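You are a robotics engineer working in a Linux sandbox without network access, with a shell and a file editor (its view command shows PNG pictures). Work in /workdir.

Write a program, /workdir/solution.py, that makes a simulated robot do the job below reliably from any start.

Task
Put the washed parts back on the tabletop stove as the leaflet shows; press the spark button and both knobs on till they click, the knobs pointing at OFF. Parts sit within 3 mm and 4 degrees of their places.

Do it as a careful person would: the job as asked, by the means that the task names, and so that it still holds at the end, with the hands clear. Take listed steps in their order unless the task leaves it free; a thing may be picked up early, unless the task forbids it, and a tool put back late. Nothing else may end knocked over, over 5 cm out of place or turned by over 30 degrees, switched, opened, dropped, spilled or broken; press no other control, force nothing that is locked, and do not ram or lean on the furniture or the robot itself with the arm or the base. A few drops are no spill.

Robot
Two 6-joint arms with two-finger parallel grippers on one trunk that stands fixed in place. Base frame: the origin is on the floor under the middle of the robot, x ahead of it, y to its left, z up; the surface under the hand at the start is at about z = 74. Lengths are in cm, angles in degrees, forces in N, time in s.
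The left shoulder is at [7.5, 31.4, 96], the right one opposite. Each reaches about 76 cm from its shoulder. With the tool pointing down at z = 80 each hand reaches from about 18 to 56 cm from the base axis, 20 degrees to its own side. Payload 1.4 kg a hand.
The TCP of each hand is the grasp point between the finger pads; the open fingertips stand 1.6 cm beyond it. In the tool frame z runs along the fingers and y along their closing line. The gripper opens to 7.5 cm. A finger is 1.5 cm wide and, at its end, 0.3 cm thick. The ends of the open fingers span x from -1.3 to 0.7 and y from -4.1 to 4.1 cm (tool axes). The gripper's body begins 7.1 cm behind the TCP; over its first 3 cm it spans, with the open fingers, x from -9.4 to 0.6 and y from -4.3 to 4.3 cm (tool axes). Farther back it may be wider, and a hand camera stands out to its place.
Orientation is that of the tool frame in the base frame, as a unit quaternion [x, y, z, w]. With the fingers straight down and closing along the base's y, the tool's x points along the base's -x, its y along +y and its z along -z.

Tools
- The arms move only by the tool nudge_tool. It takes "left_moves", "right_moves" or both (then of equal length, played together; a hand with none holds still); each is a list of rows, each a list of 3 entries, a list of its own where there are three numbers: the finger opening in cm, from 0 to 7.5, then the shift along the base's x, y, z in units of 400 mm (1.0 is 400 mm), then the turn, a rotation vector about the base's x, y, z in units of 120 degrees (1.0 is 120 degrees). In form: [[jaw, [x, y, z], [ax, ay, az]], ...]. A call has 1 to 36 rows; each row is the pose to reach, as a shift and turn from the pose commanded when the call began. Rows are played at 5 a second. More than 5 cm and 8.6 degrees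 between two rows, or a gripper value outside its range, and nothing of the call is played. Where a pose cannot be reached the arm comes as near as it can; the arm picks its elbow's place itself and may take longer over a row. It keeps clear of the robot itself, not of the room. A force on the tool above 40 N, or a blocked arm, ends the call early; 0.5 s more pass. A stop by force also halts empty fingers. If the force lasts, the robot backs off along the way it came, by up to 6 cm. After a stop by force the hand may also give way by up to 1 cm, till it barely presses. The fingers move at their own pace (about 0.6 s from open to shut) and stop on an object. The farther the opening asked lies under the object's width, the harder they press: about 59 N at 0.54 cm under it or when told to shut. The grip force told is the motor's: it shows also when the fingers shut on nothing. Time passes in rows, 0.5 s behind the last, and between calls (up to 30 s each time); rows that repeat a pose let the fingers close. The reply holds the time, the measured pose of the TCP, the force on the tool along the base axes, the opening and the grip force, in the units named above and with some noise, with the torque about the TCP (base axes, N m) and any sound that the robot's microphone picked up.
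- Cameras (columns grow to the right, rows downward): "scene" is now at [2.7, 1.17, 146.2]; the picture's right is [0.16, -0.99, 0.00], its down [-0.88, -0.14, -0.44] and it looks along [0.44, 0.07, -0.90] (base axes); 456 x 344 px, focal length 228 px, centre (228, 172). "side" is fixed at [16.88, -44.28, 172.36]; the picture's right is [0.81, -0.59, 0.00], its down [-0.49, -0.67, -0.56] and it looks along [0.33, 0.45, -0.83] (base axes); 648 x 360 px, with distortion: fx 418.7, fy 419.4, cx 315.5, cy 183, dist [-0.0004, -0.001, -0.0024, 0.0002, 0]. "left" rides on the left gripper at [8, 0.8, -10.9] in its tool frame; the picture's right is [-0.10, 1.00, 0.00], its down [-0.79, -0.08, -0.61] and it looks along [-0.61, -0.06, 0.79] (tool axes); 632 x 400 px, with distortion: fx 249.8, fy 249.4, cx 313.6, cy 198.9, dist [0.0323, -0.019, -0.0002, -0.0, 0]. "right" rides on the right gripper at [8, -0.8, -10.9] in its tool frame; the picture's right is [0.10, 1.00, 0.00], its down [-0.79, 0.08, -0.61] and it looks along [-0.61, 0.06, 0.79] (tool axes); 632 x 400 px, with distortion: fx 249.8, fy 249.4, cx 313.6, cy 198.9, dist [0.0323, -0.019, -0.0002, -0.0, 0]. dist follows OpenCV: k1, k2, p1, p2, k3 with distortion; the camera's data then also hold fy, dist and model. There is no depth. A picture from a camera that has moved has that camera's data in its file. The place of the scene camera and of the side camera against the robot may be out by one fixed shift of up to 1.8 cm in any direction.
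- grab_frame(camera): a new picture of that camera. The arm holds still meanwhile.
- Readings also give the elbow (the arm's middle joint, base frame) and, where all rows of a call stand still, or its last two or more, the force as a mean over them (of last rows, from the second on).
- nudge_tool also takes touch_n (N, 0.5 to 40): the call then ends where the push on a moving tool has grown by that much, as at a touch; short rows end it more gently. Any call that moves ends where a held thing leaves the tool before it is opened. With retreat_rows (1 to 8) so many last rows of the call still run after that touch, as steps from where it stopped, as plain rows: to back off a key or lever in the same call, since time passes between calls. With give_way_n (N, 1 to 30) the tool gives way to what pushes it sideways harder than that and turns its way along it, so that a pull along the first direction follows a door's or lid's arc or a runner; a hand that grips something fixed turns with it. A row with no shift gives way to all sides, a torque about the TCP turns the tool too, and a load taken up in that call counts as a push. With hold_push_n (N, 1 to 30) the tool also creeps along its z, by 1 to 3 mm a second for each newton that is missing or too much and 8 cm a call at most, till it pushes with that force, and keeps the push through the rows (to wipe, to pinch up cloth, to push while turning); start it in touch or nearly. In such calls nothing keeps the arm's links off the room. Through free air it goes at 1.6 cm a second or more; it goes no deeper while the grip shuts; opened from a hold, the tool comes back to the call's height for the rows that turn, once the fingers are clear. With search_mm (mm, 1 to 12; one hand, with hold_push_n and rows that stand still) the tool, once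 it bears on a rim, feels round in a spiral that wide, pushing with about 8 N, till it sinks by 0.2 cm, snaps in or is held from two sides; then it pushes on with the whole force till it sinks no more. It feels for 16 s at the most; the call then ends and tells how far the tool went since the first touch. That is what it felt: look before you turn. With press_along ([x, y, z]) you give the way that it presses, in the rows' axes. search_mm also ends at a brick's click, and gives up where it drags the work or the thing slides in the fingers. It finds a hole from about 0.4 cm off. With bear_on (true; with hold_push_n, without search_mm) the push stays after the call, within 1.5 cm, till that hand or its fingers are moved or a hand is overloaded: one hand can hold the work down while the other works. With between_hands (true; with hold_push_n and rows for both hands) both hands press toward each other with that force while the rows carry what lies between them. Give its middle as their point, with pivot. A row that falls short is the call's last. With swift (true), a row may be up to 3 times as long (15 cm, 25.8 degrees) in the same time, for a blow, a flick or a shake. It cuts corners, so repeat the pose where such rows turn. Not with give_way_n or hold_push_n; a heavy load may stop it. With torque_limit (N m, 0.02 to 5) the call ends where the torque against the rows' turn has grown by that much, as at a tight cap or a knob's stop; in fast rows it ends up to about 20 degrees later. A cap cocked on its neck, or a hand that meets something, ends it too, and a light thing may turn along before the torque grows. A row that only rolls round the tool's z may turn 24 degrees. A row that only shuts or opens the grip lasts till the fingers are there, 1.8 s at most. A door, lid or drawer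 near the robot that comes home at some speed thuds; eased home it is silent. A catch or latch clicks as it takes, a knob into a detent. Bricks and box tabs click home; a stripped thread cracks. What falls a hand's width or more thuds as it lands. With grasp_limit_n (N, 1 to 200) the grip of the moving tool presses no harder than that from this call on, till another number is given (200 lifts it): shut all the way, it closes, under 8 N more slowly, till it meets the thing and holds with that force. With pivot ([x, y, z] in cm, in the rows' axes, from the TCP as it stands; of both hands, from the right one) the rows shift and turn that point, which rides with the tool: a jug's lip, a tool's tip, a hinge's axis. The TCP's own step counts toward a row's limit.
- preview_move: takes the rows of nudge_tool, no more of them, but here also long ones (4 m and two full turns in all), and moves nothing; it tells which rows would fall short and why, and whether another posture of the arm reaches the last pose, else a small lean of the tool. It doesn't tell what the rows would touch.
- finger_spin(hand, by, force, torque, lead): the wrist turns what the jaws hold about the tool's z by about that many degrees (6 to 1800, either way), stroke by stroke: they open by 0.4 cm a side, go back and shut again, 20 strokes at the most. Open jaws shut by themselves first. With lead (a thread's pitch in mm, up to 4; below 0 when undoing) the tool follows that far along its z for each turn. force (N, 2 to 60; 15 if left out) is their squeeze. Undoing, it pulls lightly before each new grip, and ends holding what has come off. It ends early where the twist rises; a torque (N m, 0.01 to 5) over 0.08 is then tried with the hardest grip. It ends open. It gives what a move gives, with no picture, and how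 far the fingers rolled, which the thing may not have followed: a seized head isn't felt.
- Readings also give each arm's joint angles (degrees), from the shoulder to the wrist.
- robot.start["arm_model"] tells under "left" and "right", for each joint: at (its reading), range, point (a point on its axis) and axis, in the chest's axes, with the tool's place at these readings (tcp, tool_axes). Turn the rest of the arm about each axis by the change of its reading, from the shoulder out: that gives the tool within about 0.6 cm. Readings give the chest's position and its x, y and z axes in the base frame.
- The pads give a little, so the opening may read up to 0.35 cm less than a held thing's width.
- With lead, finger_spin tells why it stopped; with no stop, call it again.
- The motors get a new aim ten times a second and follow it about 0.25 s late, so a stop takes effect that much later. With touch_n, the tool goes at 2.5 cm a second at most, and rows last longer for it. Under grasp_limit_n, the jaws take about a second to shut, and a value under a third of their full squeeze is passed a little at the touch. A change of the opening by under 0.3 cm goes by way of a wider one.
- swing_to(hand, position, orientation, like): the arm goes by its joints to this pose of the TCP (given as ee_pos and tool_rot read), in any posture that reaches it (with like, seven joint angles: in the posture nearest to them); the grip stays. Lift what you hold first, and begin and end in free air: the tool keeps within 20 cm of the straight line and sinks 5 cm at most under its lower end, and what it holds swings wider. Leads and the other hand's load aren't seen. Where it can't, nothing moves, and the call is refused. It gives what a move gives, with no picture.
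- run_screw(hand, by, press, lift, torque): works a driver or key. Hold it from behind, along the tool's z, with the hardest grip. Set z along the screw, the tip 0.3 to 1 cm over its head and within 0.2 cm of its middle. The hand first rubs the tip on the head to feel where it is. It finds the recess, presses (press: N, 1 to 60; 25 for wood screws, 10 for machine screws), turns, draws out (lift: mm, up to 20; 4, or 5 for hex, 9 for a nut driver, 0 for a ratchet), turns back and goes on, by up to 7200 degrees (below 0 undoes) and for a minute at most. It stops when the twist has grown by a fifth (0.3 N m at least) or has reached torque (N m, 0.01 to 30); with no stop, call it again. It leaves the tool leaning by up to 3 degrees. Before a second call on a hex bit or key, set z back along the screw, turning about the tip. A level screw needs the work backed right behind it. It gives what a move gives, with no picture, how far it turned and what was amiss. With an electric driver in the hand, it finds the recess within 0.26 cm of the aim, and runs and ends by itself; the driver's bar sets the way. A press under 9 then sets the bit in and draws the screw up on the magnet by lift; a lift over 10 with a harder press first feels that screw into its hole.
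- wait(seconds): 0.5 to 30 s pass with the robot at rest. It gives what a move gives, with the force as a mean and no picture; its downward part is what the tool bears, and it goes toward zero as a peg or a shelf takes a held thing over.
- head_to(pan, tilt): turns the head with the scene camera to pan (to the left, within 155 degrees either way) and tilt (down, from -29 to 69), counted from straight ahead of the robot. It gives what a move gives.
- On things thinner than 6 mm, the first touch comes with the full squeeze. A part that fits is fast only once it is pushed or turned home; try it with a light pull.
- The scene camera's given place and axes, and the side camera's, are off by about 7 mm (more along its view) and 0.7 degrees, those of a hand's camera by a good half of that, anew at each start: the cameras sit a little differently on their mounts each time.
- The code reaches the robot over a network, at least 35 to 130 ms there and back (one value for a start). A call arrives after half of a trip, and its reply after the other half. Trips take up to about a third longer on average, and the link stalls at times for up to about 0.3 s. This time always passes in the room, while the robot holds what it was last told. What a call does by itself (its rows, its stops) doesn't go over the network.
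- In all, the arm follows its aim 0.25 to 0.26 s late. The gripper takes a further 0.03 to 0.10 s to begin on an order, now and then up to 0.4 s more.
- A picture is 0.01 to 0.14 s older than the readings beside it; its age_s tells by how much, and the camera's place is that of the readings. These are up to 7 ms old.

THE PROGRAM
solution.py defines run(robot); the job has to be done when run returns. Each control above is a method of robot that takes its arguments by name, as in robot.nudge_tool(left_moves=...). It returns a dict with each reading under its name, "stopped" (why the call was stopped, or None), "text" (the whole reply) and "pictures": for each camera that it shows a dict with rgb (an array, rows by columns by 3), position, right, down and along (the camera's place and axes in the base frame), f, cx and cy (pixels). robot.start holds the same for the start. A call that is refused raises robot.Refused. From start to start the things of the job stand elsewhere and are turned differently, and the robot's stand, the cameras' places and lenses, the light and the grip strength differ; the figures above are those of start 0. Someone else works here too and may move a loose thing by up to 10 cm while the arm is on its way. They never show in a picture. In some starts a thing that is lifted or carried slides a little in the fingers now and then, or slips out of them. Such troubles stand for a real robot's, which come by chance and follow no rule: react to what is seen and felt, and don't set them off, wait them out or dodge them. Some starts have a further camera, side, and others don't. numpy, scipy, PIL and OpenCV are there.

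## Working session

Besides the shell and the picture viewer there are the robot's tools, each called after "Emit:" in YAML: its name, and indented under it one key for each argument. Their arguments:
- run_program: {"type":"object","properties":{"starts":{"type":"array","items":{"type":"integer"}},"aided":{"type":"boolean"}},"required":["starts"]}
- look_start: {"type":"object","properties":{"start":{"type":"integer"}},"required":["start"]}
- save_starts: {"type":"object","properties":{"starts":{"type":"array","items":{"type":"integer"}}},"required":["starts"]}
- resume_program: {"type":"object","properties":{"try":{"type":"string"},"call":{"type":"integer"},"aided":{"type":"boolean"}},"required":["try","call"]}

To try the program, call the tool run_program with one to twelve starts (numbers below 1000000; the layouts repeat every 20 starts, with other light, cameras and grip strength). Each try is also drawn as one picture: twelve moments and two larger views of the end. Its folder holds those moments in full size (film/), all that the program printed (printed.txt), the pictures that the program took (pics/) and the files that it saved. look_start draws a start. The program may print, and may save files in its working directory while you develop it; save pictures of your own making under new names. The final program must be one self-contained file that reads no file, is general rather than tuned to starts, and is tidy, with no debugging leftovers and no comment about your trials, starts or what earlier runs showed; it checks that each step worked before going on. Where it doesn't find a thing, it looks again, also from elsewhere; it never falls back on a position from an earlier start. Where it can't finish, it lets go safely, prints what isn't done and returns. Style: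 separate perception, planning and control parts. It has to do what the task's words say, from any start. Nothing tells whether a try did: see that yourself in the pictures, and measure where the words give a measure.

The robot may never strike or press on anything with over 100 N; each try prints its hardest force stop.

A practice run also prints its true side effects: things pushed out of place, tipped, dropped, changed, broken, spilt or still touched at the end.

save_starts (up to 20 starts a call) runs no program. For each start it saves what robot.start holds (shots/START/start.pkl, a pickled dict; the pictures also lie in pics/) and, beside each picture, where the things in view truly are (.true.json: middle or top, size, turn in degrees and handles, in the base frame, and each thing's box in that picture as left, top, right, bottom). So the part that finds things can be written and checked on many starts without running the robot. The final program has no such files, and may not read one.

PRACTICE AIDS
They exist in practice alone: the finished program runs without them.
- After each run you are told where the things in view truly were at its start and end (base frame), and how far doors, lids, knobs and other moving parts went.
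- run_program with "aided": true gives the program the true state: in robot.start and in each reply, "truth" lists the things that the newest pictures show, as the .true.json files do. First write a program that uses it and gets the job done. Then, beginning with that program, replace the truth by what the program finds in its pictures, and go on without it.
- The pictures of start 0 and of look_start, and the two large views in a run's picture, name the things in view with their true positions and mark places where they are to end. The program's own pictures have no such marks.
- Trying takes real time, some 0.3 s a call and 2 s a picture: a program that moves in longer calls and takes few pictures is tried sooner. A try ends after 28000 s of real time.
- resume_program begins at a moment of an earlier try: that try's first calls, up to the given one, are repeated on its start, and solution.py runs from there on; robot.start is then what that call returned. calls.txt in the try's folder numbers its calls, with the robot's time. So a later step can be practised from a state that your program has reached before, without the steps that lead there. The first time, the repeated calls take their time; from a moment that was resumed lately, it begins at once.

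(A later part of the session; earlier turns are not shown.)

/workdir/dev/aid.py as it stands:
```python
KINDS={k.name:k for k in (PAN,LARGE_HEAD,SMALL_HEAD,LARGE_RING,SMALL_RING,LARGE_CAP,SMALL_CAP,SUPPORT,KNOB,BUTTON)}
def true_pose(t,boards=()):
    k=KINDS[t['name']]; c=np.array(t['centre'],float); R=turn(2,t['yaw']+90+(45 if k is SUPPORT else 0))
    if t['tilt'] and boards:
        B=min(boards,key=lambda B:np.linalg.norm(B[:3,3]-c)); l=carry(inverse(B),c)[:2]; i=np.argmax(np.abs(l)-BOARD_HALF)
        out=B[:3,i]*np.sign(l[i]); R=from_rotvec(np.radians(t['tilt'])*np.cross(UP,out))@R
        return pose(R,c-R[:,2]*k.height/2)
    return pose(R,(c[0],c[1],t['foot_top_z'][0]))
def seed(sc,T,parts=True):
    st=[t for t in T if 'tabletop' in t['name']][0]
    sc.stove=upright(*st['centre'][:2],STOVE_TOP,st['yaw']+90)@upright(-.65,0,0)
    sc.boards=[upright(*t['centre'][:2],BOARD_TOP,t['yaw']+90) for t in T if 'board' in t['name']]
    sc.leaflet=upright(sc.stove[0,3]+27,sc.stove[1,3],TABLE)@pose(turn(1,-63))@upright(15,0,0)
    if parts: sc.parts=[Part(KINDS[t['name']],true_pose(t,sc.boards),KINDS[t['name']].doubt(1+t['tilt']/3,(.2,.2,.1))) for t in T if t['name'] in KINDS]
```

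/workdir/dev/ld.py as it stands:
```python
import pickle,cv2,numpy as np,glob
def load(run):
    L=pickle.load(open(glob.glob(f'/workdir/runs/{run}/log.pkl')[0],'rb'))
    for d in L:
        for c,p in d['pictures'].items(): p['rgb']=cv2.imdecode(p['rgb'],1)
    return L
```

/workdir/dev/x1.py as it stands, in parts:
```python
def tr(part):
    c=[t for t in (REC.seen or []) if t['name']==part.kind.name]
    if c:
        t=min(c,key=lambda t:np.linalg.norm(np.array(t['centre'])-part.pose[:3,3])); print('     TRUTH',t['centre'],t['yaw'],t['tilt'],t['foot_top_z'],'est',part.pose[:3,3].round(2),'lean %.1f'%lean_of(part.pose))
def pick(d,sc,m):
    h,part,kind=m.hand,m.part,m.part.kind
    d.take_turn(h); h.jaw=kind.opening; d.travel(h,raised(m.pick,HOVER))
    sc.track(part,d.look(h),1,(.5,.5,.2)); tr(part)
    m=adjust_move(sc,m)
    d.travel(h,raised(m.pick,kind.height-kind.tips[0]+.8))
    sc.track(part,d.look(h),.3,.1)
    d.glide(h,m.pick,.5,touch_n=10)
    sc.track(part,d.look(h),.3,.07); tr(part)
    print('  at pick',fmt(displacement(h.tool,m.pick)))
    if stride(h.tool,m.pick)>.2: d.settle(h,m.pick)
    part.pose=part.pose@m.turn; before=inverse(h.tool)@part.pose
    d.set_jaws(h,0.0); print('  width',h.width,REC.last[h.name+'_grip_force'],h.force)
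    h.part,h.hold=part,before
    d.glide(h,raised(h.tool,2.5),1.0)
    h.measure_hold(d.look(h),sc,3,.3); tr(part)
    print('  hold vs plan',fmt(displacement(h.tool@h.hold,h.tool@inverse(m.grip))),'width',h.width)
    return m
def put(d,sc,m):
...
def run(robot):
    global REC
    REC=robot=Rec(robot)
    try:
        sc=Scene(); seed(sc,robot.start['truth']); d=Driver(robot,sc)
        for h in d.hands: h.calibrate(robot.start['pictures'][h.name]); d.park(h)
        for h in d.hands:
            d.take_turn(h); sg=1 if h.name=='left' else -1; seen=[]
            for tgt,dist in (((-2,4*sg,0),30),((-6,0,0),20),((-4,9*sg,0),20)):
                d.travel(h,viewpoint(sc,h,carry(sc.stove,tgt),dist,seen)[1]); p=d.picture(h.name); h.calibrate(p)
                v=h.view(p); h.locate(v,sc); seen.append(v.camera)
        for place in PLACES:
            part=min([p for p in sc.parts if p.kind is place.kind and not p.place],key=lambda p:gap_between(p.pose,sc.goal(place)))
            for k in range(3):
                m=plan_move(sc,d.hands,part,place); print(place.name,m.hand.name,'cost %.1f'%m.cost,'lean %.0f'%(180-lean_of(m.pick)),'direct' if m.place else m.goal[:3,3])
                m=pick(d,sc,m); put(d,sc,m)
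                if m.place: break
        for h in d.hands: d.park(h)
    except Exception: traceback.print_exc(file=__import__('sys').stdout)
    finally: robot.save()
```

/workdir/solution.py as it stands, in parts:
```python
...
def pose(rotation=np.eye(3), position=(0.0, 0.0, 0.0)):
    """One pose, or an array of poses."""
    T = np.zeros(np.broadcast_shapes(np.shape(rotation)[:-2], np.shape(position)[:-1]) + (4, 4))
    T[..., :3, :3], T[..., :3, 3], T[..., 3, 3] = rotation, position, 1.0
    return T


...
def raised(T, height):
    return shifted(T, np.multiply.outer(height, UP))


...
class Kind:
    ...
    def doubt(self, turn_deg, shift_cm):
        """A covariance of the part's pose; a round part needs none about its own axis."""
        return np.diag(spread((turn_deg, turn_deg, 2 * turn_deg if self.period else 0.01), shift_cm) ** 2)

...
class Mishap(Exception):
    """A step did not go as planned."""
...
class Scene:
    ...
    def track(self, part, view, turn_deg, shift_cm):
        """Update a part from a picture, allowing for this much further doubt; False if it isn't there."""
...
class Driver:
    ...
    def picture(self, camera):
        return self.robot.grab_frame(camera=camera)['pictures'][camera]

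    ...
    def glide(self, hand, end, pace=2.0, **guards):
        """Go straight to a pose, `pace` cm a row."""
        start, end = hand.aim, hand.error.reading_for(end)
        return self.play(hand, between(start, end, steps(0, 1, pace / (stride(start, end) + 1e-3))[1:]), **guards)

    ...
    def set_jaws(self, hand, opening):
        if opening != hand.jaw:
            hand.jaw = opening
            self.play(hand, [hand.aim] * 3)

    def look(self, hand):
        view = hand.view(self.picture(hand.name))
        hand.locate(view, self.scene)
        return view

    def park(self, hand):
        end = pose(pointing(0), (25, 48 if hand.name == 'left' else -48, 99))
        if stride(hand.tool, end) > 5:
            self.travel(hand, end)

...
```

View /workdir/runs/006_start14/film.png

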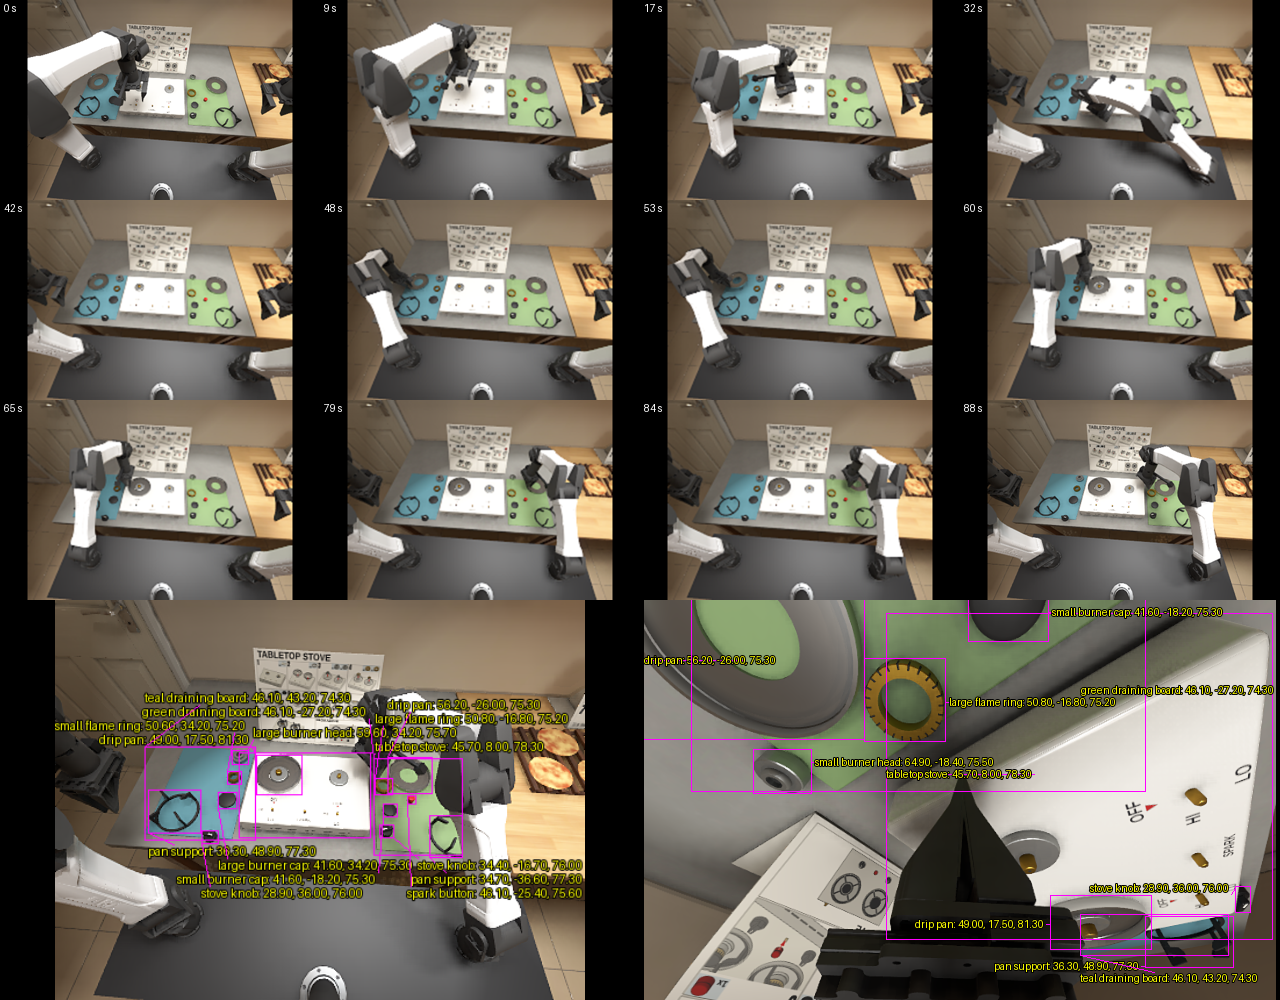

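```bash
cd /workdir && tail -12 runs/006_start14/calls.txt | cut -c1-300; python - <<'E'
import sys; sys.path.insert(0,'dev')
from ld import *
L=load('006_start14'); d=L[48]; print(d['text'][:900]); print(np.round([[r[0],*np.array(r[1])*40,*np.array(r[2])*120] for r in d['kw']['right_moves']],1))
E
```

```text
37 66.5 s grab_frame
38 71.8 s nudge_tool
39 75.8 s nudge_tool
40 75.8 s grab_frame
41 78.8 s nudge_tool
42 78.8 s grab_frame
43 81.0 s nudge_tool
44 81.1 s grab_frame
45 83.2 s nudge_tool
46 84.4 s nudge_tool
47 84.4 s grab_frame
48 87.8 s nudge_tool
t: 87.8
left_ee_pos: [25.0, 48.01, 98.91]
left_tool_rot: [0.005, 1.0, 0.005, 0.0]
left_wrist_force: [-0.5, -0.4, -0.1]
left_torque: [0.02, -0.02, 0.01]
left_grip_width: 2.05
left_grip_force: 0.0
left_joint angles: [-37.2, 4.6, 0.0, 97.7, 77.3, 90.4, -37.9]
left_elbow: [9.32, 32.79, 122.15]
right_ee_pos: [48.27, -12.83, 84.29]
right_tool_rot: [-0.417, 0.908, 0.015, 0.046]
right_wrist_force: [-3.1, -1.9, -0.2]
right_torque: [0.02, 0.01, -0.02]
right_grip_width: 0.0
right_grip_force: 40.0
right_joint angles: [23.8, 50.8, 0.0, 62.2, 61.7, 88.3, -25.5]
right_elbow: [26.6, -20.58, 112.53]
right joints allow a turn about the tool's z of: [150.0, -90.0]
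chest position: [-0.01, 0.01, 96.0]
chest axes: [[1.0, 0.0001, 0.0], [-0.0001, 1.0, 0.0001], [0.0, -0.0001, 1.0]]
head pan, tilt: [4.8, 60.2]
stopped in row 10 (right hand): the held thing left the tool; the commanded pose is now the measured one
[[  0.   -1.1   2.    0.5   0.1   0.2   3.1]
 [  0.   -2.    4.1   1.2   0.1   0.2   6.3]
 [  0.   -3.    6.2   1.9   0.1   0.2   9.4]
 [  0.   -3.9   8.2   2.6   0.1   0.2  12.5]
 [  0.   -4.8  10.3   3.2   0.1   0.2  15.6]
 [  0.   -5.8  12.4   3.9   0.1   0.1  18.7]
 [  0.   -6.5  14.    5.    0.2   0.1  21.1]
 [  0.   -7.5  16.2   5.2   0.2   0.1  24.3]
 [  0.   -8.4  18.2   5.9   0.2   0.1  27.4]
 [  0.   -9.4  20.3   6.6   0.2   0.   30.6]
 [  0.  -10.3  22.3   7.2   0.2   0.   33.6]
 [  0.  -11.2  24.4   7.9   0.3  -0.   36.7]
 [  0.  -12.2  26.5   8.6   0.3  -0.   39.8]
 [  0.  -13.1  28.5   9.3   0.3  -0.1  42.9]]
```

```bash
cd /workdir && python - <<'E'
def sub(f,a,b,n=1):
    s=open(f).read(); assert a in s,(f,a); open(f,'w').write(s.replace(a,b,n))
sub('dev/x1.py','''                m=pick(d,sc,m); put(d,sc,m)
                if m.place: break
''','''                try:
                    m=pick(d,sc,m); put(d,sc,m)
                    if m.place: break
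                except Mishap as e:
                    print('MISHAP',e); h=m.hand; h.part=None; d.set_jaws(h,7.5); d.glide(h,raised(h.tool,4)); d.park(h); d.picture('scene')
                    c=[t for t in REC.seen if t['name']==part.kind.name and all(np.linalg.norm(np.array(t['centre'][:2])-p.pose[:2,3])>1 for p in sc.parts if p is not part and p.kind is part.kind)]
                    print(c); part.pose=true_pose(c[0],sc.boards); part.covariance=part.kind.doubt(2,.2)
''')
sub('dev/x1.py','for k in range(3):\n                m=plan','for k in range(5):\n                m=plan')
sub('dev/x1.py','''    sc.track(part,d.look(h),1,(.5,.5,.2)); tr(part)
''','''    if not sc.track(part,d.look(h),1,(.5,.5,.2)): raise Mishap('not there')
    tr(part)
''')
E
cat src/*.py dev/aid.py dev/rec.py dev/x1.py > solution.py; python -c "import solution"
```

```text
(no output)
```

Emit:
run_program:
  starts: [14]
  aided: true

```text
start 14: the program ran to its end; ended at 628 s after 357 calls; force stops 0; side effects: none; picture: runs/007_start14/film.png
truly, at the start (base frame, cm): tabletop stove middle [45.7, 8.0, 78.3], turned -90.0 degrees; drip pan middle [55.6, 48.9, 75.3], turned -90.0 degrees; pan support middle [36.3, 48.9, 77.3], turned -90.0 degrees; large burner head middle [59.6, 34.2, 75.7], turned -90.0 degrees; large flame ring middle [50.8, -16.8, 75.2], turned -18.0 degrees; large burner cap middle [41.6, 34.2, 75.3], turned -90.0 degrees; drip pan middle [58.5, -34.4, 75.3], turned -13.0 degrees; pan support middle [34.7, -36.6, 77.3], turned 16.0 degrees; small burner head middle [64.9, -18.4, 75.5], turned -46.0 degrees; small flame ring middle [50.6, 34.2, 75.2], turned -90.0 degrees; small burner cap middle [41.6, -18.2, 75.3], turned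 -90.0 degrees; stove knob middle [28.9, 36.0, 76.0], turned 167.0 degrees; stove knob middle [34.4, -16.7, 76.0], turned 18.0 degrees; spark button middle [46.1, -25.4, 75.6], turned -90.0 degrees; green draining board middle [46.1, -27.2, 74.3], turned -90.0 degrees; teal draining board middle [46.1, 43.2, 74.3], turned -90.0 degrees
truly, at the end (base frame, cm): tabletop stove middle [45.6, 8.0, 78.3], turned -90.0 degrees; drip pan middle [49.1, 17.5, 81.3], turned -158.0 degrees; pan support middle [49.1, 17.5, 83.6], turned 180.0 degrees; large burner head middle [49.0, 17.5, 82.5], turned -110.0 degrees; large flame ring middle [49.0, 17.4, 83.6], turned 130.0 degrees; large burner cap middle [49.1, 17.5, 84.4], turned -110.0 degrees; drip pan middle [49.0, -1.5, 81.3], turned 37.0 degrees; pan support middle [49.0, -1.6, 83.6], turned 90.0 degrees; small burner head middle [49.0, -1.4, 82.5], turned -19.0 degrees; small flame ring middle [49.0, -1.5, 83.6], turned -139.0 degrees; small burner cap middle [48.9, -1.5, 84.4], turned -80.0 degrees; stove knob middle [36.2, 17.5, 82.0], turned -89.0 degrees; stove knob middle [36.2, -1.5, 82.0], turned -91.0 degrees; spark button middle [36.2, 8.0, 81.6], turned -50.0 degrees; teal draining board middle [46.1, 43.2, 74.3], turned -90.0 degrees; green draining board middle [46.1, -27.2, 74.3], turned -90.0 degrees
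ld vs plan [ -0.3  -0.3   0.0 | -0.02 -0.01  0.23] width 2.05
  lift 0.00
   pic 342 right locate sup 0.86 seen 4081 [ -0.1  -0.1   0.2 | -0.09  0.10  0.08] 
     track spark button sup 0.97 seen 75 [  0.1  -0.4  -0.0 |  0.00 -0.00  0.01] sd [  2.4   2.5   0.0 |  0.04  0.06  0.07] 
   pic 344 right locate sup 0.85 seen 3338 [  0.0  -0.0   0.0 | -0.00 -0.01 -0.02] 
     track spark button sup 0.98 seen 78 [  0.1  -0.2   0.0 | -0.00  0.00 -0.00] sd [  2.3   2.2   0.0 |  0.03  0.05  0.06] 
     TRUTH [36.2, 7.9, 83.5] -50.0 1 [82.5, 84.6] est [36.16  7.9  82.53] lean 0.3
  over goal [  0.3  -0.1   0.2 | -0.05 -0.10  0.08]
  over goal [  0.2  -0.0   0.2 | -0.01 -0.05 -0.03]
   call 346 right {'touch_n': 8} F [-0.5, 0.3, 1.7] w 2.05 stopped: None []
  down (reading) [  0.3  -0.3   0.1 |  0.11  0.07  0.07] [-0.5  0.3  1.7]
   pic 347 right locate sup 0.83 seen 2961 [  0.0   0.0   0.0 |  0.02  0.03 -0.01] 
     track spark button sup 0.98 seen 75 [ -0.2   0.0   0.0 |  0.01  0.03 -0.03] sd [  2.2   2.0   0.0 |  0.04  0.05  0.06] 
     TRUTH [36.2, 8.0, 81.8] -50.0 1 [80.7, 82.8] est [36.26  8.02 80.71] lean 0.2
   call 348 right {'hold_push_n': 8, 'press_along': [0, 0, -1]} F [0.7, 1.9, 10.9] w 2.05 stopped: None ['heard: snap']
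  press 8 [  0.3  -0.3   0.1 |  0.12  0.14 -0.20] [0.09 1.02 7.57]
   call 349 right {'hold_push_n': 15, 'press_along': [0, 0, -1]} F [-0.2, 0.3, 15.6] w 2.05 stopped: None []
  press 15 [  0.3  -0.3   0.3 |  0.08  0.15 -0.33] [-0.3   0.17 13.64]
   call 350 right {'hold_push_n': 22, 'press_along': [0, 0, -1]} F [-0.6, 1.0, 20.9] w 2.05 stopped: None []
  press 22 [  0.4  -0.4   0.3 |  0.08  0.11 -0.47] [-0.5  -0.15 20.73]
   call 351 right {'hold_push_n': 30, 'press_along': [0, 0, -1]} F [-1.5, -0.7, 29.1] w 2.05 stopped: None []
  press 30 [  0.1  -0.1   0.3 | -0.05 -0.07 -0.76] [-1.78 -1.27 27.26]
   pic 352 right locate sup 0.37 seen 2800 [  0.0   0.0   0.0 |  0.00  0.00  0.00] DISAGREE
     track spark button sup 0.98 seen 29 [  0.0  -0.1  -0.0 | -0.01  0.01 -0.00] sd [  2.2   2.1   0.0 |  0.07  0.09  0.09] NOT THERE
     TRUTH [36.2, 8.0, 81.6] -50.0 0 [80.6, 82.7] est [36.08  7.85 79.97] lean 0.2
   pic 355 right locate sup 0.85 seen 3587 [ -0.1   0.0  -0.0 | -0.01 -0.05 -0.07] 
     track spark button sup 0.98 seen 127 [  0.4  -0.0   0.0 | -0.01  0.02 -0.08] sd [  1.7   1.3   0.0 |  0.04  0.05  0.08] 
     TRUTH [36.2, 8.0, 81.6] -50.0 0 [80.6, 82.6] est [36.2   8.02 80.67] lean 0.4
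  placed [  0.4  -0.0   0.0 | -0.01  0.02 -0.08]
```

View /workdir/runs/007_start14/film.png

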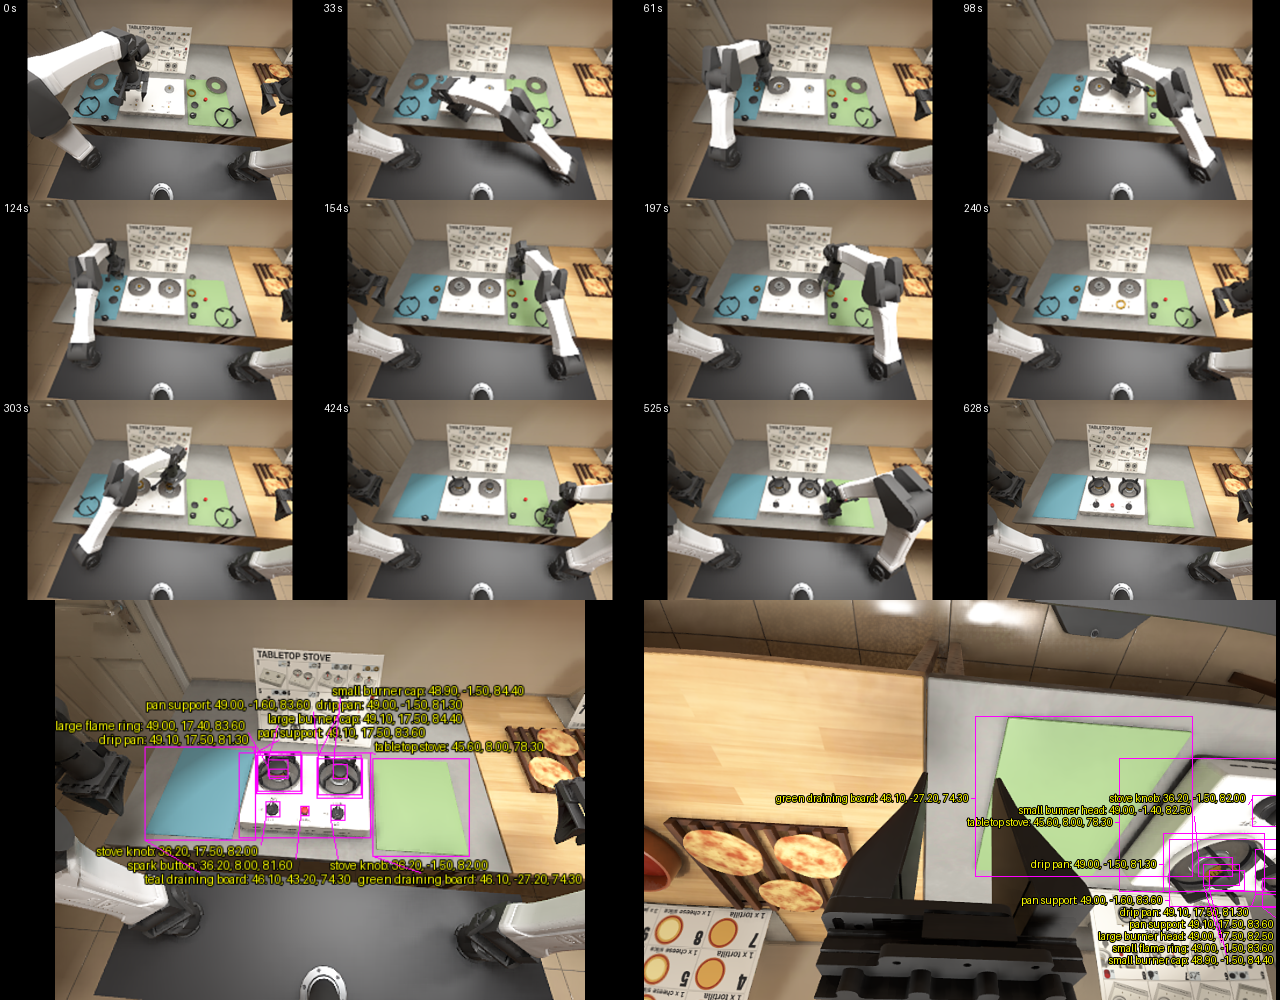

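```bash
cd /workdir; grep -v "^   pic\|^     track\|TRUTH\|calib" runs/007_start14/printed.txt | cut -c1-190; grep -c . runs/007_start14/printed.txt; grep "DISAG\|NOT THERE" runs/007_start14/printed.txt
```

```text
left drip pan left cost 0.1 lean 0 direct
   call 23 left {'touch_n': 10} F [0.1, 0.1, -0.2] w 2.08 stopped: None []
  at pick [ -0.2   0.3  -0.1 | -0.08 -0.00 -0.04]
  width 0.36 51.7 [-0.06  0.04  1.33]
  hold vs plan [  0.1  -0.1   0.1 |  0.14  0.31  0.05] width 0.36
  lift 0.00
  over goal [  0.1   0.2  -0.1 |  0.01  0.19 -0.18]
  over goal [  0.1   0.2  -0.1 | -0.04  0.04 -0.03]
   call 33 left {'touch_n': 8} F [-0.4, -0.2, -1.3] w 0.34 stopped: None []
  down (reading) [ -0.0  -0.0  -0.1 |  0.08  0.00  0.12] [-0.4 -0.2 -1.3]
  placed [ -0.1  -0.3  -0.0 |  0.10  0.01 -0.01]
right drip pan right cost 0.2 lean 5 direct
   call 43 right {'touch_n': 10} F [2.8, 0.7, 2.4] w 2.06 stopped: None []
  at pick [ -0.3   0.4   0.3 | -0.21 -0.01 -0.05]
  width 0.14 51.8 [2.54 0.16 2.69]
  hold vs plan [  0.3   0.5  -0.1 |  0.57  0.33 -0.02] width 0.14
  lift 0.00
  over goal [  0.2   0.5  -0.3 | -0.03 -0.22  0.01]
  over goal [  0.1  -0.0   0.2 | -0.03  0.01 -0.07]
   call 58 right {'touch_n': 8} F [-0.6, -0.8, -0.8] w 0.14 stopped: None []
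  down (reading) [  0.1  -0.1   0.2 | -0.00  0.12  0.07] [-0.6 -0.8 -0.8]
  placed [ -0.1  -0.2  -0.0 |  0.02 -0.03 -0.02]
left large burner head left cost 0.7 lean 15 direct
   call 69 left {'touch_n': 10} F [-0.6, 0.0, 1.1] w 7.36 stopped: None []
  at pick [  0.1   0.3  -0.2 |  0.09 -0.08  0.14]
  width 5.5 51.7 [-0.67  0.02  0.01]
  hold vs plan [ -0.1  -0.3   0.2 |  0.06 -0.01  0.24] width 5.5
  lift 0.00
  over goal [ -0.4  -0.1  -0.0 |  0.04 -0.04  0.20]
  over goal [  0.0   0.1   0.1 | -0.03  0.02 -0.05]
   call 80 left {'touch_n': 8} F [0.2, 0.6, 0.9] w 5.5 stopped: None []
  down (reading) [ -0.1  -0.1  -0.1 |  0.02 -0.06 -0.02] [0.2 0.6 0.9]
  placed [  0.2  -0.4  -0.0 |  0.13  0.04 -0.05]
right small burner head right cost 4.0 lean 29 direct
   call 91 right {'touch_n': 10} F [1.2, -0.4, -0.5] w 6.07 stopped: None []
  at pick [ -0.4   0.1   0.2 | -0.22  0.04 -0.07]
  width 4.15 51.8 [0.39 0.24 1.62]
  hold vs plan [ -0.2  -0.8  -0.3 | -0.04  0.07 -0.02] width 4.15
  lift 0.00
  over goal [  0.0   0.2  -0.3 | -0.15 -0.10  0.03]
  over goal [ -0.0   0.2   0.2 | -0.05 -0.03 -0.03]
   call 102 right {'touch_n': 8} F [1.2, 0.8, -0.5] w 4.15 stopped: None []
  down (reading) [  0.6  -0.9   0.1 |  0.41  0.25  0.27] [ 1.2  0.8 -0.5]
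  placed [  0.5  -1.1  -0.0 |  0.01 -0.03  0.02]
left large flame ring right cost 3.8 lean 5 [37.55  3.25 80.6 ]
   call 111 right {'touch_n': 10} F [-0.9, 0.0, 0.6] w 7.45 stopped: None []
  at pick [ -0.2  -0.4   0.1 | -0.01  0.04  0.09]
  width 5.69 51.5 [-0.01 -0.22  0.81]
  hold vs plan [ -0.3   0.1  -0.1 |  0.10 -0.10 -0.05] width 5.69
  lift 0.00
   call 116 right {} F [-1.3, 0.0, -0.6] w 0.01 stopped: stopped in row 7 (right hand): the held thing left the tool; the commanded pose is now the measured one ['stopped in row 7 (right han
MISHAP the right hand did not get through: stopped in row 7 (right hand): the held thing left the tool; the commanded pose is now the measured one
[{'name': 'large flame ring', 'centre': [50.6, -15.9, 75.2], 'size': [5.8, 5.8, 1.3], 'yaw': -14.0, 'tilt': 0, 'foot_top_z': [74.6, 75.9]}]
left large flame ring right cost 4.0 lean 5 [37.55  3.25 80.6 ]
   call 125 right {'touch_n': 10} F [-0.1, 0.2, 1.1] w 7.52 stopped: None []
  at pick [ -0.0  -0.2   0.1 |  0.13 -0.04  0.12]
  width 5.62 51.7 [ 0.18 -0.18  0.92]
  hold vs plan [ -0.3  -0.1  -0.1 | -0.02  0.03 -0.13] width 5.62
  lift 0.00
  over goal [ -0.2  -0.3  -0.3 | -0.00 -0.11  0.07]
  over goal [  0.2   0.1   0.2 | -0.06 -0.03 -0.03]
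   call 135 right {'touch_n': 8} F [0.9, 0.3, 0.8] w 5.62 stopped: None []
  down (reading) [  0.2  -0.0   0.1 |  0.00  0.01 -0.01] [0.9 0.3 0.8]
  placed [ -0.6  -0.0  -0.0 | -0.14 -0.08  0.02]
left large flame ring left cost 0.1 lean 5 direct
   call 146 left {'touch_n': 10} F [-1.0, 0.6, 1.0] w 7.42 stopped: None []
  at pick [ -0.1   0.1  -0.1 |  0.11  0.01  0.11]
  width 5.69 52.2 [-0.44  0.42  0.25]
  hold vs plan [ -0.1  -0.5   0.1 |  0.01 -0.01 -0.13] width 5.69
  lift 0.00
  over goal [  0.2  -0.0  -0.1 |  0.05 -0.06  0.07]
  over goal [  0.2   0.1   0.0 | -0.02  0.00  0.05]
   call 156 left {'touch_n': 8} F [0.9, 0.7, 0.8] w 5.69 stopped: stopped in row 5 (left hand): the force on the tool changed by as much as was asked; the commanded pose now lies on the row'
  down (reading) [  0.2   0.1  -0.1 |  0.02 -0.03  0.07] [0.9 0.7 0.8]
  placed [ -0.1   0.6  -0.0 |  0.01 -0.06  0.10]
right small flame ring left cost 1.2 lean 20 direct
   call 165 left {'touch_n': 10} F [-0.7, -0.3, -0.4] w 6.3 stopped: None []
  at pick [  0.2   0.3   0.0 |  0.07  0.01  0.03]
  width 4.36 51.7 [-0.42 -0.13  0.8 ]
  hold vs plan [  0.2  -0.5  -0.0 |  0.00 -0.01 -0.03] width 4.36
  lift 0.00
  over goal [  0.1   0.2   0.0 |  0.02  0.13 -0.27]
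  over goal [  0.1   0.3   0.0 | -0.03  0.07 -0.25]
   call 178 left {'touch_n': 8} F [2.7, -2.3, -0.8] w 4.34 stopped: None []
  down (reading) [ -0.0  -0.0   0.0 | -0.05  0.01 -0.05] [ 2.7 -2.3 -0.8]
  placed [  0.4   0.3  -0.0 |  0.07  0.08 -0.02]
left large burner cap left cost 0.2 lean 5 direct
   call 187 left {'touch_n': 10} F [-0.9, -1.3, 0.1] w 7.49 stopped: None []
  at pick [  0.3   0.0   0.1 |  0.04 -0.02 -0.01]
  width 5.63 52.0 [0.   0.34 0.34]
  hold vs plan [  0.1  -0.1  -0.1 |  0.01  0.00 -0.03] width 5.63
  lift 0.00
  over goal [ -0.0   0.0   0.0 |  0.00 -0.05  0.01]
  over goal [  0.0   0.1   0.2 | -0.07 -0.04 -0.06]
   call 197 left {'touch_n': 8} F [3.6, -0.6, 4.6] w 5.63 stopped: None []
  down (reading) [ -0.2  -0.0  -0.3 |  0.01 -0.07  0.16] [ 3.6 -0.6  4.6]
  placed [  0.2  -0.6   0.0 |  0.06 -0.02  0.07]
right small burner cap right cost 0.9 lean 15 direct
   call 207 right {'touch_n': 10} F [-0.3, 0.2, 1.0] w 6.32 stopped: None []
  at pick [  0.0   0.1   0.0 | -0.11 -0.07  0.05]
  width 4.38 52.1 [-0.52 -0.25  0.19]
  hold vs plan [ -0.1  -0.1  -0.0 |  0.14  0.06  0.02] width 4.38
  lift 0.00
  over goal [ -0.2   0.5  -0.1 | -0.13 -0.16 -0.26]
  over goal [ -0.1   0.0  -0.1 |  0.06  0.01 -0.00]
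   call 218 right {'touch_n': 8} F [-1.6, -1.1, 2.8] w 4.38 stopped: None []
  down (reading) [  0.2  -0.1  -0.2 |  0.04  0.05  0.03] [-1.6 -1.1  2.8]
  placed [ -0.2   0.0   0.0 | -0.06 -0.01  0.09]
left pan support left cost 0.1 lean 0 direct
   call 229 left {'touch_n': 10} F [-0.1, -0.5, 0.7] w 2.34 stopped: None []
  at pick [  0.0   0.1  -0.2 |  0.05 -0.04  0.04]
  width 0.61 52.2 [0.04 0.54 1.76]
  hold vs plan [ -0.1  -0.1  -0.0 |  0.00 -0.01 -0.04] width 0.61
  lift 0.00
  over goal [  0.0   0.1   0.1 | -0.04  0.09  0.01]
  over goal [ -0.0  -0.1  -0.3 |  0.03 -0.01  0.04]
   call 242 left {'touch_n': 8} F [-1.3, -0.6, 0.3] w 0.61 stopped: None []
  down (reading) [ -0.0  -0.1  -0.3 | -0.04  0.01  0.05] [-1.3 -0.6  0.3]
  placed [  0.2   0.1  -0.1 |  0.06  0.04  0.06]
right pan support right cost 0.2 lean 5 direct
   call 252 right {'touch_n': 10} F [0.5, -0.8, 0.1] w 2.37 stopped: None []
  at pick [  0.0   0.1  -0.3 |  0.05  0.02  0.07]
  width 0.58 51.8 [-0.05  0.62  0.78]
  hold vs plan [  0.0  -0.1   0.0 | -0.03  0.03  0.00] width 0.58
  lift 0.00
  over goal [ -0.2   0.3   0.1 | -0.27 -0.20 -0.24]
  over goal [ -0.2   0.1   0.1 | -0.01 -0.03 -0.01]
   call 263 right {'touch_n': 8} F [0.7, 1.3, 2.5] w 0.58 stopped: None []
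  down (reading) [ -0.2   0.1   0.1 |  0.02 -0.03 -0.02] [0.7 1.3 2.5]
  placed [ -0.1  -0.0   0.1 | -0.02 -0.09  0.03]
left stove knob left cost 0.8 lean 5 direct
   call 274 left {'touch_n': 10} F [-2.1, -1.7, 8.8] w 2.98 stopped: None []
  at pick [ -0.5   0.4  -0.0 |  0.11 -0.07  0.18]
  width 1.11 51.6 [-1.76 -3.61 15.47]
  hold vs plan [ -1.1   2.1  -0.6 | -0.20 -0.31 -0.51] width 1.11
  lift 0.00
  over goal [  0.2   0.2   0.2 | -0.06 -0.02  0.06]
  over goal [  0.1  -0.3   0.1 |  0.06 -0.09 -0.01]
   call 289 left {'touch_n': 8} F [0.1, 0.8, -0.1] w 1.11 stopped: None []
  down (reading) [  0.1  -0.4   0.1 |  0.13 -0.09 -0.01] [ 0.1  0.8 -0.1]
   call 291 left {'hold_push_n': 8, 'press_along': [0, 0, -1]} F [1.2, 0.2, 6.7] w 1.11 stopped: None ['heard: snap']
  press 8 [  0.1  -0.3  -0.1 |  0.11 -0.09 -0.49] [1.92 0.21 6.08]
   call 292 left {'hold_push_n': 15, 'press_along': [0, 0, -1]} F [4.8, 0.0, 14.8] w 1.11 stopped: None []
  press 15 [ -0.0  -0.3  -0.1 |  0.14 -0.12 -0.57] [ 4.76 -0.34 14.82]
   call 293 left {'hold_push_n': 22, 'press_along': [0, 0, -1]} F [4.5, 0.2, 21.2] w 1.11 stopped: None []
  press 22 [ -0.0  -0.3  -0.1 |  0.08 -0.10 -0.66] [ 5.19  0.31 20.93]
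   call 294 left {'hold_push_n': 30, 'press_along': [0, 0, -1]} F [8.2, 0.8, 30.6] w 1.11 stopped: None []
  press 30 [ -0.0   0.1  -0.1 | -0.10 -0.02 -0.85] [ 6.9  -0.06 28.58]
  placed [ -0.5  -0.0  -0.6 | -0.01  0.01 -0.10]
right stove knob right cost 0.6 lean 5 direct
   call 304 right {'touch_n': 10} F [-0.2, 0.0, 0.6] w 2.97 stopped: None []
  at pick [ -0.1  -0.1  -0.2 |  0.11 -0.21  0.04]
  width 1.09 52.2 [-0.86 -0.47  2.24]
  hold vs plan [ -0.8   0.5   1.1 | -0.11  0.21 -0.10] width 1.09
  lift 0.00
  over goal [  0.2  -0.6  -0.0 | -0.12  0.02  0.10]
  over goal [  0.1  -0.1   0.1 | -0.03  0.08 -0.02]
   call 318 right {'touch_n': 8} F [-0.9, -0.5, 0.3] w 1.09 stopped: None []
  down (reading) [  0.2  -0.3  -0.0 |  0.15  0.04  0.01] [-0.9 -0.5  0.3]
   call 320 right {'hold_push_n': 8, 'press_along': [0, 0, -1]} F [1.3, 0.8, 7.1] w 1.09 stopped: None ['heard: snap']
  press 8 [ -0.1  -0.4   0.1 | -0.03  0.09 -0.22] [1.62 0.38 7.67]
   call 321 right {'hold_push_n': 15, 'press_along': [0, 0, -1]} F [2.5, 1.2, 15.3] w 1.09 stopped: None []
  press 15 [  0.1  -0.3   0.1 | -0.07  0.10 -0.32] [ 2.85  1.2  14.92]
   call 322 right {'hold_push_n': 22, 'press_along': [0, 0, -1]} F [1.7, -2.0, 22.2] w 1.09 stopped: None []
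  press 22 [  0.1  -0.3   0.2 | -0.09  0.11 -0.44] [ 1.8  -0.31 20.29]
   call 323 right {'hold_push_n': 30, 'press_along': [0, 0, -1]} F [1.5, -0.6, 29.0] w 1.09 stopped: None []
  press 30 [ -0.2   0.2   0.2 | -0.29 -0.05 -0.71] [ 1.05 -1.53 27.64]
  placed [  0.8  -0.1   1.0 |  0.02  0.03 -0.14]
spark button right cost 0.3 lean 10 direct
   call 332 right {'touch_n': 10} F [-0.2, 0.4, 0.4] w 4.01 stopped: None []
  at pick [ -0.0  -0.4  -0.0 | -0.05 -0.02 -0.42]
  width 2.05 52.1 [0.7  0.16 0.74]
  hold vs plan [ -0.3  -0.3   0.0 | -0.02 -0.01  0.23] width 2.05
  lift 0.00
  over goal [  0.3  -0.1   0.2 | -0.05 -0.10  0.08]
  over goal [  0.2  -0.0   0.2 | -0.01 -0.05 -0.03]
   call 346 right {'touch_n': 8} F [-0.5, 0.3, 1.7] w 2.05 stopped: None []
  down (reading) [  0.3  -0.3   0.1 |  0.11  0.07  0.07] [-0.5  0.3  1.7]
   call 348 right {'hold_push_n': 8, 'press_along': [0, 0, -1]} F [0.7, 1.9, 10.9] w 2.05 stopped: None ['heard: snap']
  press 8 [  0.3  -0.3   0.1 |  0.12  0.14 -0.20] [0.09 1.02 7.57]
   call 349 right {'hold_push_n': 15, 'press_along': [0, 0, -1]} F [-0.2, 0.3, 15.6] w 2.05 stopped: None []
  press 15 [  0.3  -0.3   0.3 |  0.08  0.15 -0.33] [-0.3   0.17 13.64]
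   call 350 right {'hold_push_n': 22, 'press_along': [0, 0, -1]} F [-0.6, 1.0, 20.9] w 2.05 stopped: None []
  press 22 [  0.4  -0.4   0.3 |  0.08  0.11 -0.47] [-0.5  -0.15 20.73]
   call 351 right {'hold_push_n': 30, 'press_along': [0, 0, -1]} F [-1.5, -0.7, 29.1] w 2.05 stopped: None []
  press 30 [  0.1  -0.1   0.3 | -0.05 -0.07 -0.76] [-1.78 -1.27 27.26]
  placed [  0.4  -0.0   0.0 | -0.01  0.02 -0.08]
529
   pic 295 left locate sup 0.44 seen 2509 [  0.0   0.0   0.0 |  0.00  0.00  0.00] DISAGREE
   pic 324 right locate sup 0.40 seen 2559 [  0.0   0.0   0.0 |  0.00  0.00  0.00] DISAGREE
   pic 352 right locate sup 0.37 seen 2800 [  0.0   0.0   0.0 |  0.00  0.00  0.00] DISAGREE
     track spark button sup 0.98 seen 29 [  0.0  -0.1  -0.0 | -0.01  0.01 -0.00] sd [  2.2   2.1   0.0 |  0.07  0.09  0.09] NOT THERE
```

```bash
cd /workdir && f=runs/007_start14/printed.txt; grep -B1 "  placed" $f | grep TRUTH; awk '/^left stove knob/,/lift/' $f | cut -c1-170; awk '/^spark button/,/lift/' $f | cut -c1-170; grep "call 156" $f; python - <<'E'
import sys; sys.path.insert(0,'dev')
from ld import *
L=load('007_start14')
for k in range(96,106):
    d=L[k]; print(k,d['tag'],d.get('t'),d.get('right_wrist_force'),d.get('right_ee_pos'))
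print(L[291]['text'][:1000]); print([k for k in L[291] if k!='text'])
E
sed -n '60,100p' runs/007_start14/calls.txt | tr '\n' ';'; ls -la --time-style=full-iso runs/007_start14/pics | sed -n '4,12p'
```

```text
     TRUTH [49.1, 17.5, 81.3] -158.0 0 [80.6, 82.0] est [49.12 17.52 80.59] lean 0.4
     TRUTH [49.0, -1.5, 81.3] 37.0 0 [80.6, 82.0] est [49.04 -1.54 80.58] lean 0.2
     TRUTH [49.0, 17.6, 82.5] -110.0 0 [81.4, 83.6] est [49.15 17.55 81.36] lean 0.5
     TRUTH [49.0, -1.5, 82.5] -19.0 0 [81.4, 83.6] est [49.03 -1.54 81.43] lean 1.2
     TRUTH [37.4, 3.2, 81.2] 100.0 0 [80.6, 81.9] est [37.41  3.17 80.62] lean 0.6
     TRUTH [49.0, 17.4, 83.7] 130.0 0 [83.0, 84.3] est [49.03 17.45 83.01] lean 0.6
     TRUTH [49.0, -1.4, 83.7] -140.0 0 [83.0, 84.3] est [49.09 -1.43 82.89] lean 0.5
     TRUTH [49.1, 17.5, 84.4] -110.0 0 [83.7, 85.1] est [49.08 17.49 83.7 ] lean 0.7
     TRUTH [48.9, -1.5, 84.4] -80.0 0 [83.7, 85.1] est [48.96 -1.52 83.72] lean 0.2
     TRUTH [49.1, 17.5, 83.6] 180.0 0 [80.9, 86.3] est [49.08 17.55 80.96] lean 0.3
     TRUTH [49.0, -1.6, 83.6] 90.0 0 [80.9, 86.3] est [49.   -1.6  80.93] lean 0.1
     TRUTH [36.2, 17.5, 82.0] -89.0 0 [80.6, 83.4] est [36.2  17.52 80.65] lean 0.5
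     TRUTH [36.2, -1.5, 82.0] -91.0 0 [80.6, 83.4] est [36.23 -1.48 80.61] lean 0.8
     TRUTH [36.2, 8.0, 81.6] -50.0 0 [80.6, 82.6] est [36.2   8.02 80.67] lean 0.4
left stove knob left cost 0.8 lean 5 direct
   pic 271 left locate sup 0.75 seen 2011 [  0.4  -0.3   0.0 |  0.11 -0.01  0.07] 
     track stove knob sup 0.79 seen 294 [  1.1   1.4  -0.8 | -0.02  0.01 -0.21] sd [  1.0   0.7   0.7 |  0.02  0.04  0.11] 
     TRUTH [28.9, 36.0, 76.0] 167.0 0 [74.6, 77.4] est [28.88 36.01 74.39] lean 1.7
   pic 273 left locate sup 0.78 seen 681 [  0.0  -0.0  -0.0 | -0.07  0.03 -0.05] 
     track stove knob sup 0.75 seen 335 [  0.3  -0.1  -0.1 | -0.09  0.05 -0.02] sd [  0.8   0.5   0.5 |  0.02  0.04  0.08] 
   call 274 left {'touch_n': 10} F [-2.1, -1.7, 8.8] w 2.98 stopped: None []
   pic 275 left locate sup 0.85 seen 148 [ -0.0  -0.0   0.0 |  0.02 -0.01  0.01] 
     track stove knob sup 0.73 seen 315 [  0.2  -0.3  -0.1 |  0.02  0.01 -0.02] sd [  0.7   0.4   0.4 |  0.02  0.03  0.06] 
     TRUTH [28.9, 36.0, 76.0] 167.0 0 [74.6, 77.4] est [28.81 36.08 74.34] lean 1.8
  at pick [ -0.5   0.4  -0.0 |  0.11 -0.07  0.18]
  width 1.11 51.6 [-1.76 -3.61 15.47]
   pic 282 left locate sup 0.75 seen 626 [ -0.0  -0.1   0.0 |  0.00  0.02 -0.02] 
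     track stove knob sup 0.62 seen 240 [ -0.9   1.7  -0.7 | -0.21 -0.29 -0.45] sd [  1.6   0.8   0.7 |  0.03  0.05  0.08] 
     TRUTH [29.0, 36.0, 78.1] 166.0 1 [76.6, 79.5] est [28.76 35.7  76.16] lean 2.8
  hold vs plan [ -1.1   2.1  -0.6 | -0.20 -0.31 -0.51] width 1.11
  lift 0.00
spark button right cost 0.3 lean 10 direct
   pic 329 right locate sup 0.79 seen 1466 [ -0.1   0.0  -0.2 |  0.04 -0.05  0.04] 
     track spark button sup 0.99 seen 118 [ -0.2  -0.2   0.0 |  0.09  0.03 -0.02] sd [  1.0   1.3   0.0 |  0.07  0.03  0.10] 
     TRUTH [46.1, -25.4, 75.6] -90.0 0 [74.6, 76.6] est [ 46.19 -25.37  74.58] lean 0.2
   pic 331 right locate sup 0.80 seen 1017 [ -0.0   0.0  -0.0 |  0.01 -0.01  0.01] 
     track spark button sup 0.99 seen 134 [  0.0  -0.0  -0.0 |  0.01 -0.01 -0.00] sd [  0.8   1.3   0.0 |  0.05  0.02  0.07] 
   call 332 right {'touch_n': 10} F [-0.2, 0.4, 0.4] w 4.01 stopped: None []
   pic 333 right locate sup 0.82 seen 721 [  0.0  -0.0   0.0 | -0.01  0.02  0.00] 
     track spark button sup 0.94 seen 143 [ -0.1   0.2  -0.0 |  0.03 -0.01 -0.06] sd [  0.7   1.3   0.0 |  0.05  0.02  0.05] 
     TRUTH [46.1, -25.4, 75.6] -90.0 0 [74.6, 76.6] est [ 46.22 -25.4   74.51] lean 0.2
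  at pick [ -0.0  -0.4  -0.0 | -0.05 -0.02 -0.42]
  width 2.05 52.1 [0.7  0.16 0.74]
   pic 340 right locate sup 0.78 seen 1255 [ -0.0   0.1   0.1 | -0.05  0.05 -0.02] 
     track spark button sup 0.99 seen 78 [ -0.5  -0.1  -0.0 | -0.00 -0.00  0.09] sd [  2.5   2.9   0.0 |  0.07  0.04  0.07] 
     TRUTH [46.0, -25.3, 77.9] -90.0 0 [76.9, 78.9] est [ 46.06 -25.34  76.91] lean 0.6
  hold vs plan [ -0.3  -0.3   0.0 | -0.02 -0.01  0.23] width 2.05
  lift 0.00
   call 156 left {'touch_n': 8} F [0.9, 0.7, 0.8] w 5.69 stopped: stopped in row 5 (left hand): the force on the tool changed by as much as was asked; the commanded pose now lies on the row's line, as far along as the tool got ["stopped in row 5 (left hand): the force on the tool changed by as much as was asked; the commanded pose now lies on the row's line, as far along as the tool got"]
96 grab_frame None None None
97 nudge_tool 165.1 [-0.8, 0.3, -0.1] [48.5, -1.68, 88.97]
98 grab_frame None None None
99 nudge_tool 167.9 [-0.2, -0.5, 0.3] [48.47, -1.62, 85.55]
100 grab_frame None None None
101 nudge_tool 170.7 [0.2, 0.8, -0.4] [48.48, -1.67, 85.23]
102 nudge_tool 172.4 [1.2, 0.8, -0.5] [48.89, -1.4, 83.86]
103 grab_frame None None None
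104 nudge_tool 175.4 [-1.4, 0.4, 0.0] [48.78, -1.49, 83.74]
105 nudge_tool 176.8 [-0.2, -0.3, -0.5] [48.73, -1.57, 88.96]
t: 493.8
left_ee_pos: [36.17, 17.29, 83.64]
left_tool_rot: [0.002, 0.999, 0.013, -0.044]
left_wrist_force: [1.2, 0.2, 6.7]
left_mean force: [1.92, 0.21, 6.08]
left_torque: [0.06, 0.37, -0.04]
left_grip_width: 1.11
left_grip_force: 51.9
left_joint angles: [20.1, 32.8, 0.0, 96.8, 55.6, 89.7, 19.8]
left_elbow: [21.35, 24.42, 118.25]
right_ee_pos: [24.98, -48.15, 99.0]
right_tool_rot: [0.005, 1.0, -0.01, 0.001]
right_wrist_force: [0.5, 0.4, 0.4]
right_mean force: [-0.25, 0.26, -0.07]
right_torque: [0.01, -0.03, -0.04]
right_grip_width: 2.35
right_grip_force: 0.0
right_joint angles: [-37.4, 4.5, 0.0, 97.6, 77.1, 90.8, -36.8]
right_elbow: [9.3, -32.49, 122.36]
left joints allow a turn about the tool's z of: [140.0, -100.0]
chest position: [-0.01, 0.01, 96.0]
chest axes: [[1.0, 0.0, 0.0], [0.0, 1.0, 0.0], [0.0, 0.0, 1.0]]
head pan, tilt: [4.8, 60.2]
heard: snap
['stopped', 't', 'left_ee_pos', 'left_tool_rot', 'left_wrist_force', 'left_mean force', 'left_torque', 'left_grip_width', 'left_grip_force', 'left_joint angles', 'left_elbow', 'right_ee_pos', 'right_tool_rot', 'right_wrist_force', 'right_mean force', 'right_torque', 'right_grip_width', 'right_grip_force', 'right_joint angles', 'right_elbow', "left joints allow a turn about the tool's z of", 'chest position', 'chest axes', 'head pan, tilt', 'heard', 'truth', 'pictures', 'tag', 'kw']
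60 102.4 s nudge_tool;61 103.8 s nudge_tool;62 103.8 s grab_frame;63 110.2 s nudge_tool;64 111.1 s nudge_tool;65 115.2 s nudge_tool;66 115.2 s grab_frame;67 117.5 s nudge_tool;68 117.6 s grab_frame;69 120.3 s nudge_tool;70 120.3 s grab_frame;71 122.7 s nudge_tool;72 123.9 s nudge_tool;73 124.0 s grab_frame;74 127.9 s nudge_tool;75 128.0 s grab_frame;76 130.7 s nudge_tool;77 130.7 s grab_frame;78 132.8 s nudge_tool;79 133.5 s nudge_tool;80 135.3 s nudge_tool;81 135.3 s grab_frame;82 138.0 s nudge_tool;83 139.3 s nudge_tool;84 139.4 s grab_frame;85 145.6 s nudge_tool;86 150.2 s nudge_tool;87 151.2 s nudge_tool;88 151.3 s grab_frame;89 153.9 s nudge_tool;90 153.9 s grab_frame;91 156.7 s nudge_tool;92 156.8 s grab_frame;93 158.1 s nudge_tool;94 159.4 s nudge_tool;95 160.7 s nudge_tool;96 160.8 s grab_frame;97 165.1 s nudge_tool;98 165.2 s grab_frame;99 167.9 s nudge_tool;100 168.0 s grab_frame;-rw-r--r-- 1 agent agent    272 1970-01-01 00:00:00.000000000 +0000 000_left.json
-rw-r--r-- 1 agent agent 309499 1970-01-01 00:00:00.000000000 +0000 000_left.png
-rw-r--r-- 1 agent agent    273 1970-01-01 00:00:00.000000000 +0000 000_right.json
-rw-r--r-- 1 agent agent 329727 1970-01-01 00:00:00.000000000 +0000 000_right.png
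-rw-r--r-- 1 agent agent    194 1970-01-01 00:00:00.000000000 +0000 000_scene.json
-rw-r--r-- 1 agent agent 230823 1970-01-01 00:00:00.000000000 +0000 000_scene.png
-rw-r--r-- 1 agent agent    275 1970-01-01 00:00:00.000000000 +0000 000_side.json
-rw-r--r-- 1 agent agent 344269 1970-01-01 00:00:00.000000000 +0000 000_side.png
-rw-r--r-- 1 agent agent    273 1970-01-01 00:00:00.000000000 +0000 001_left.json
```

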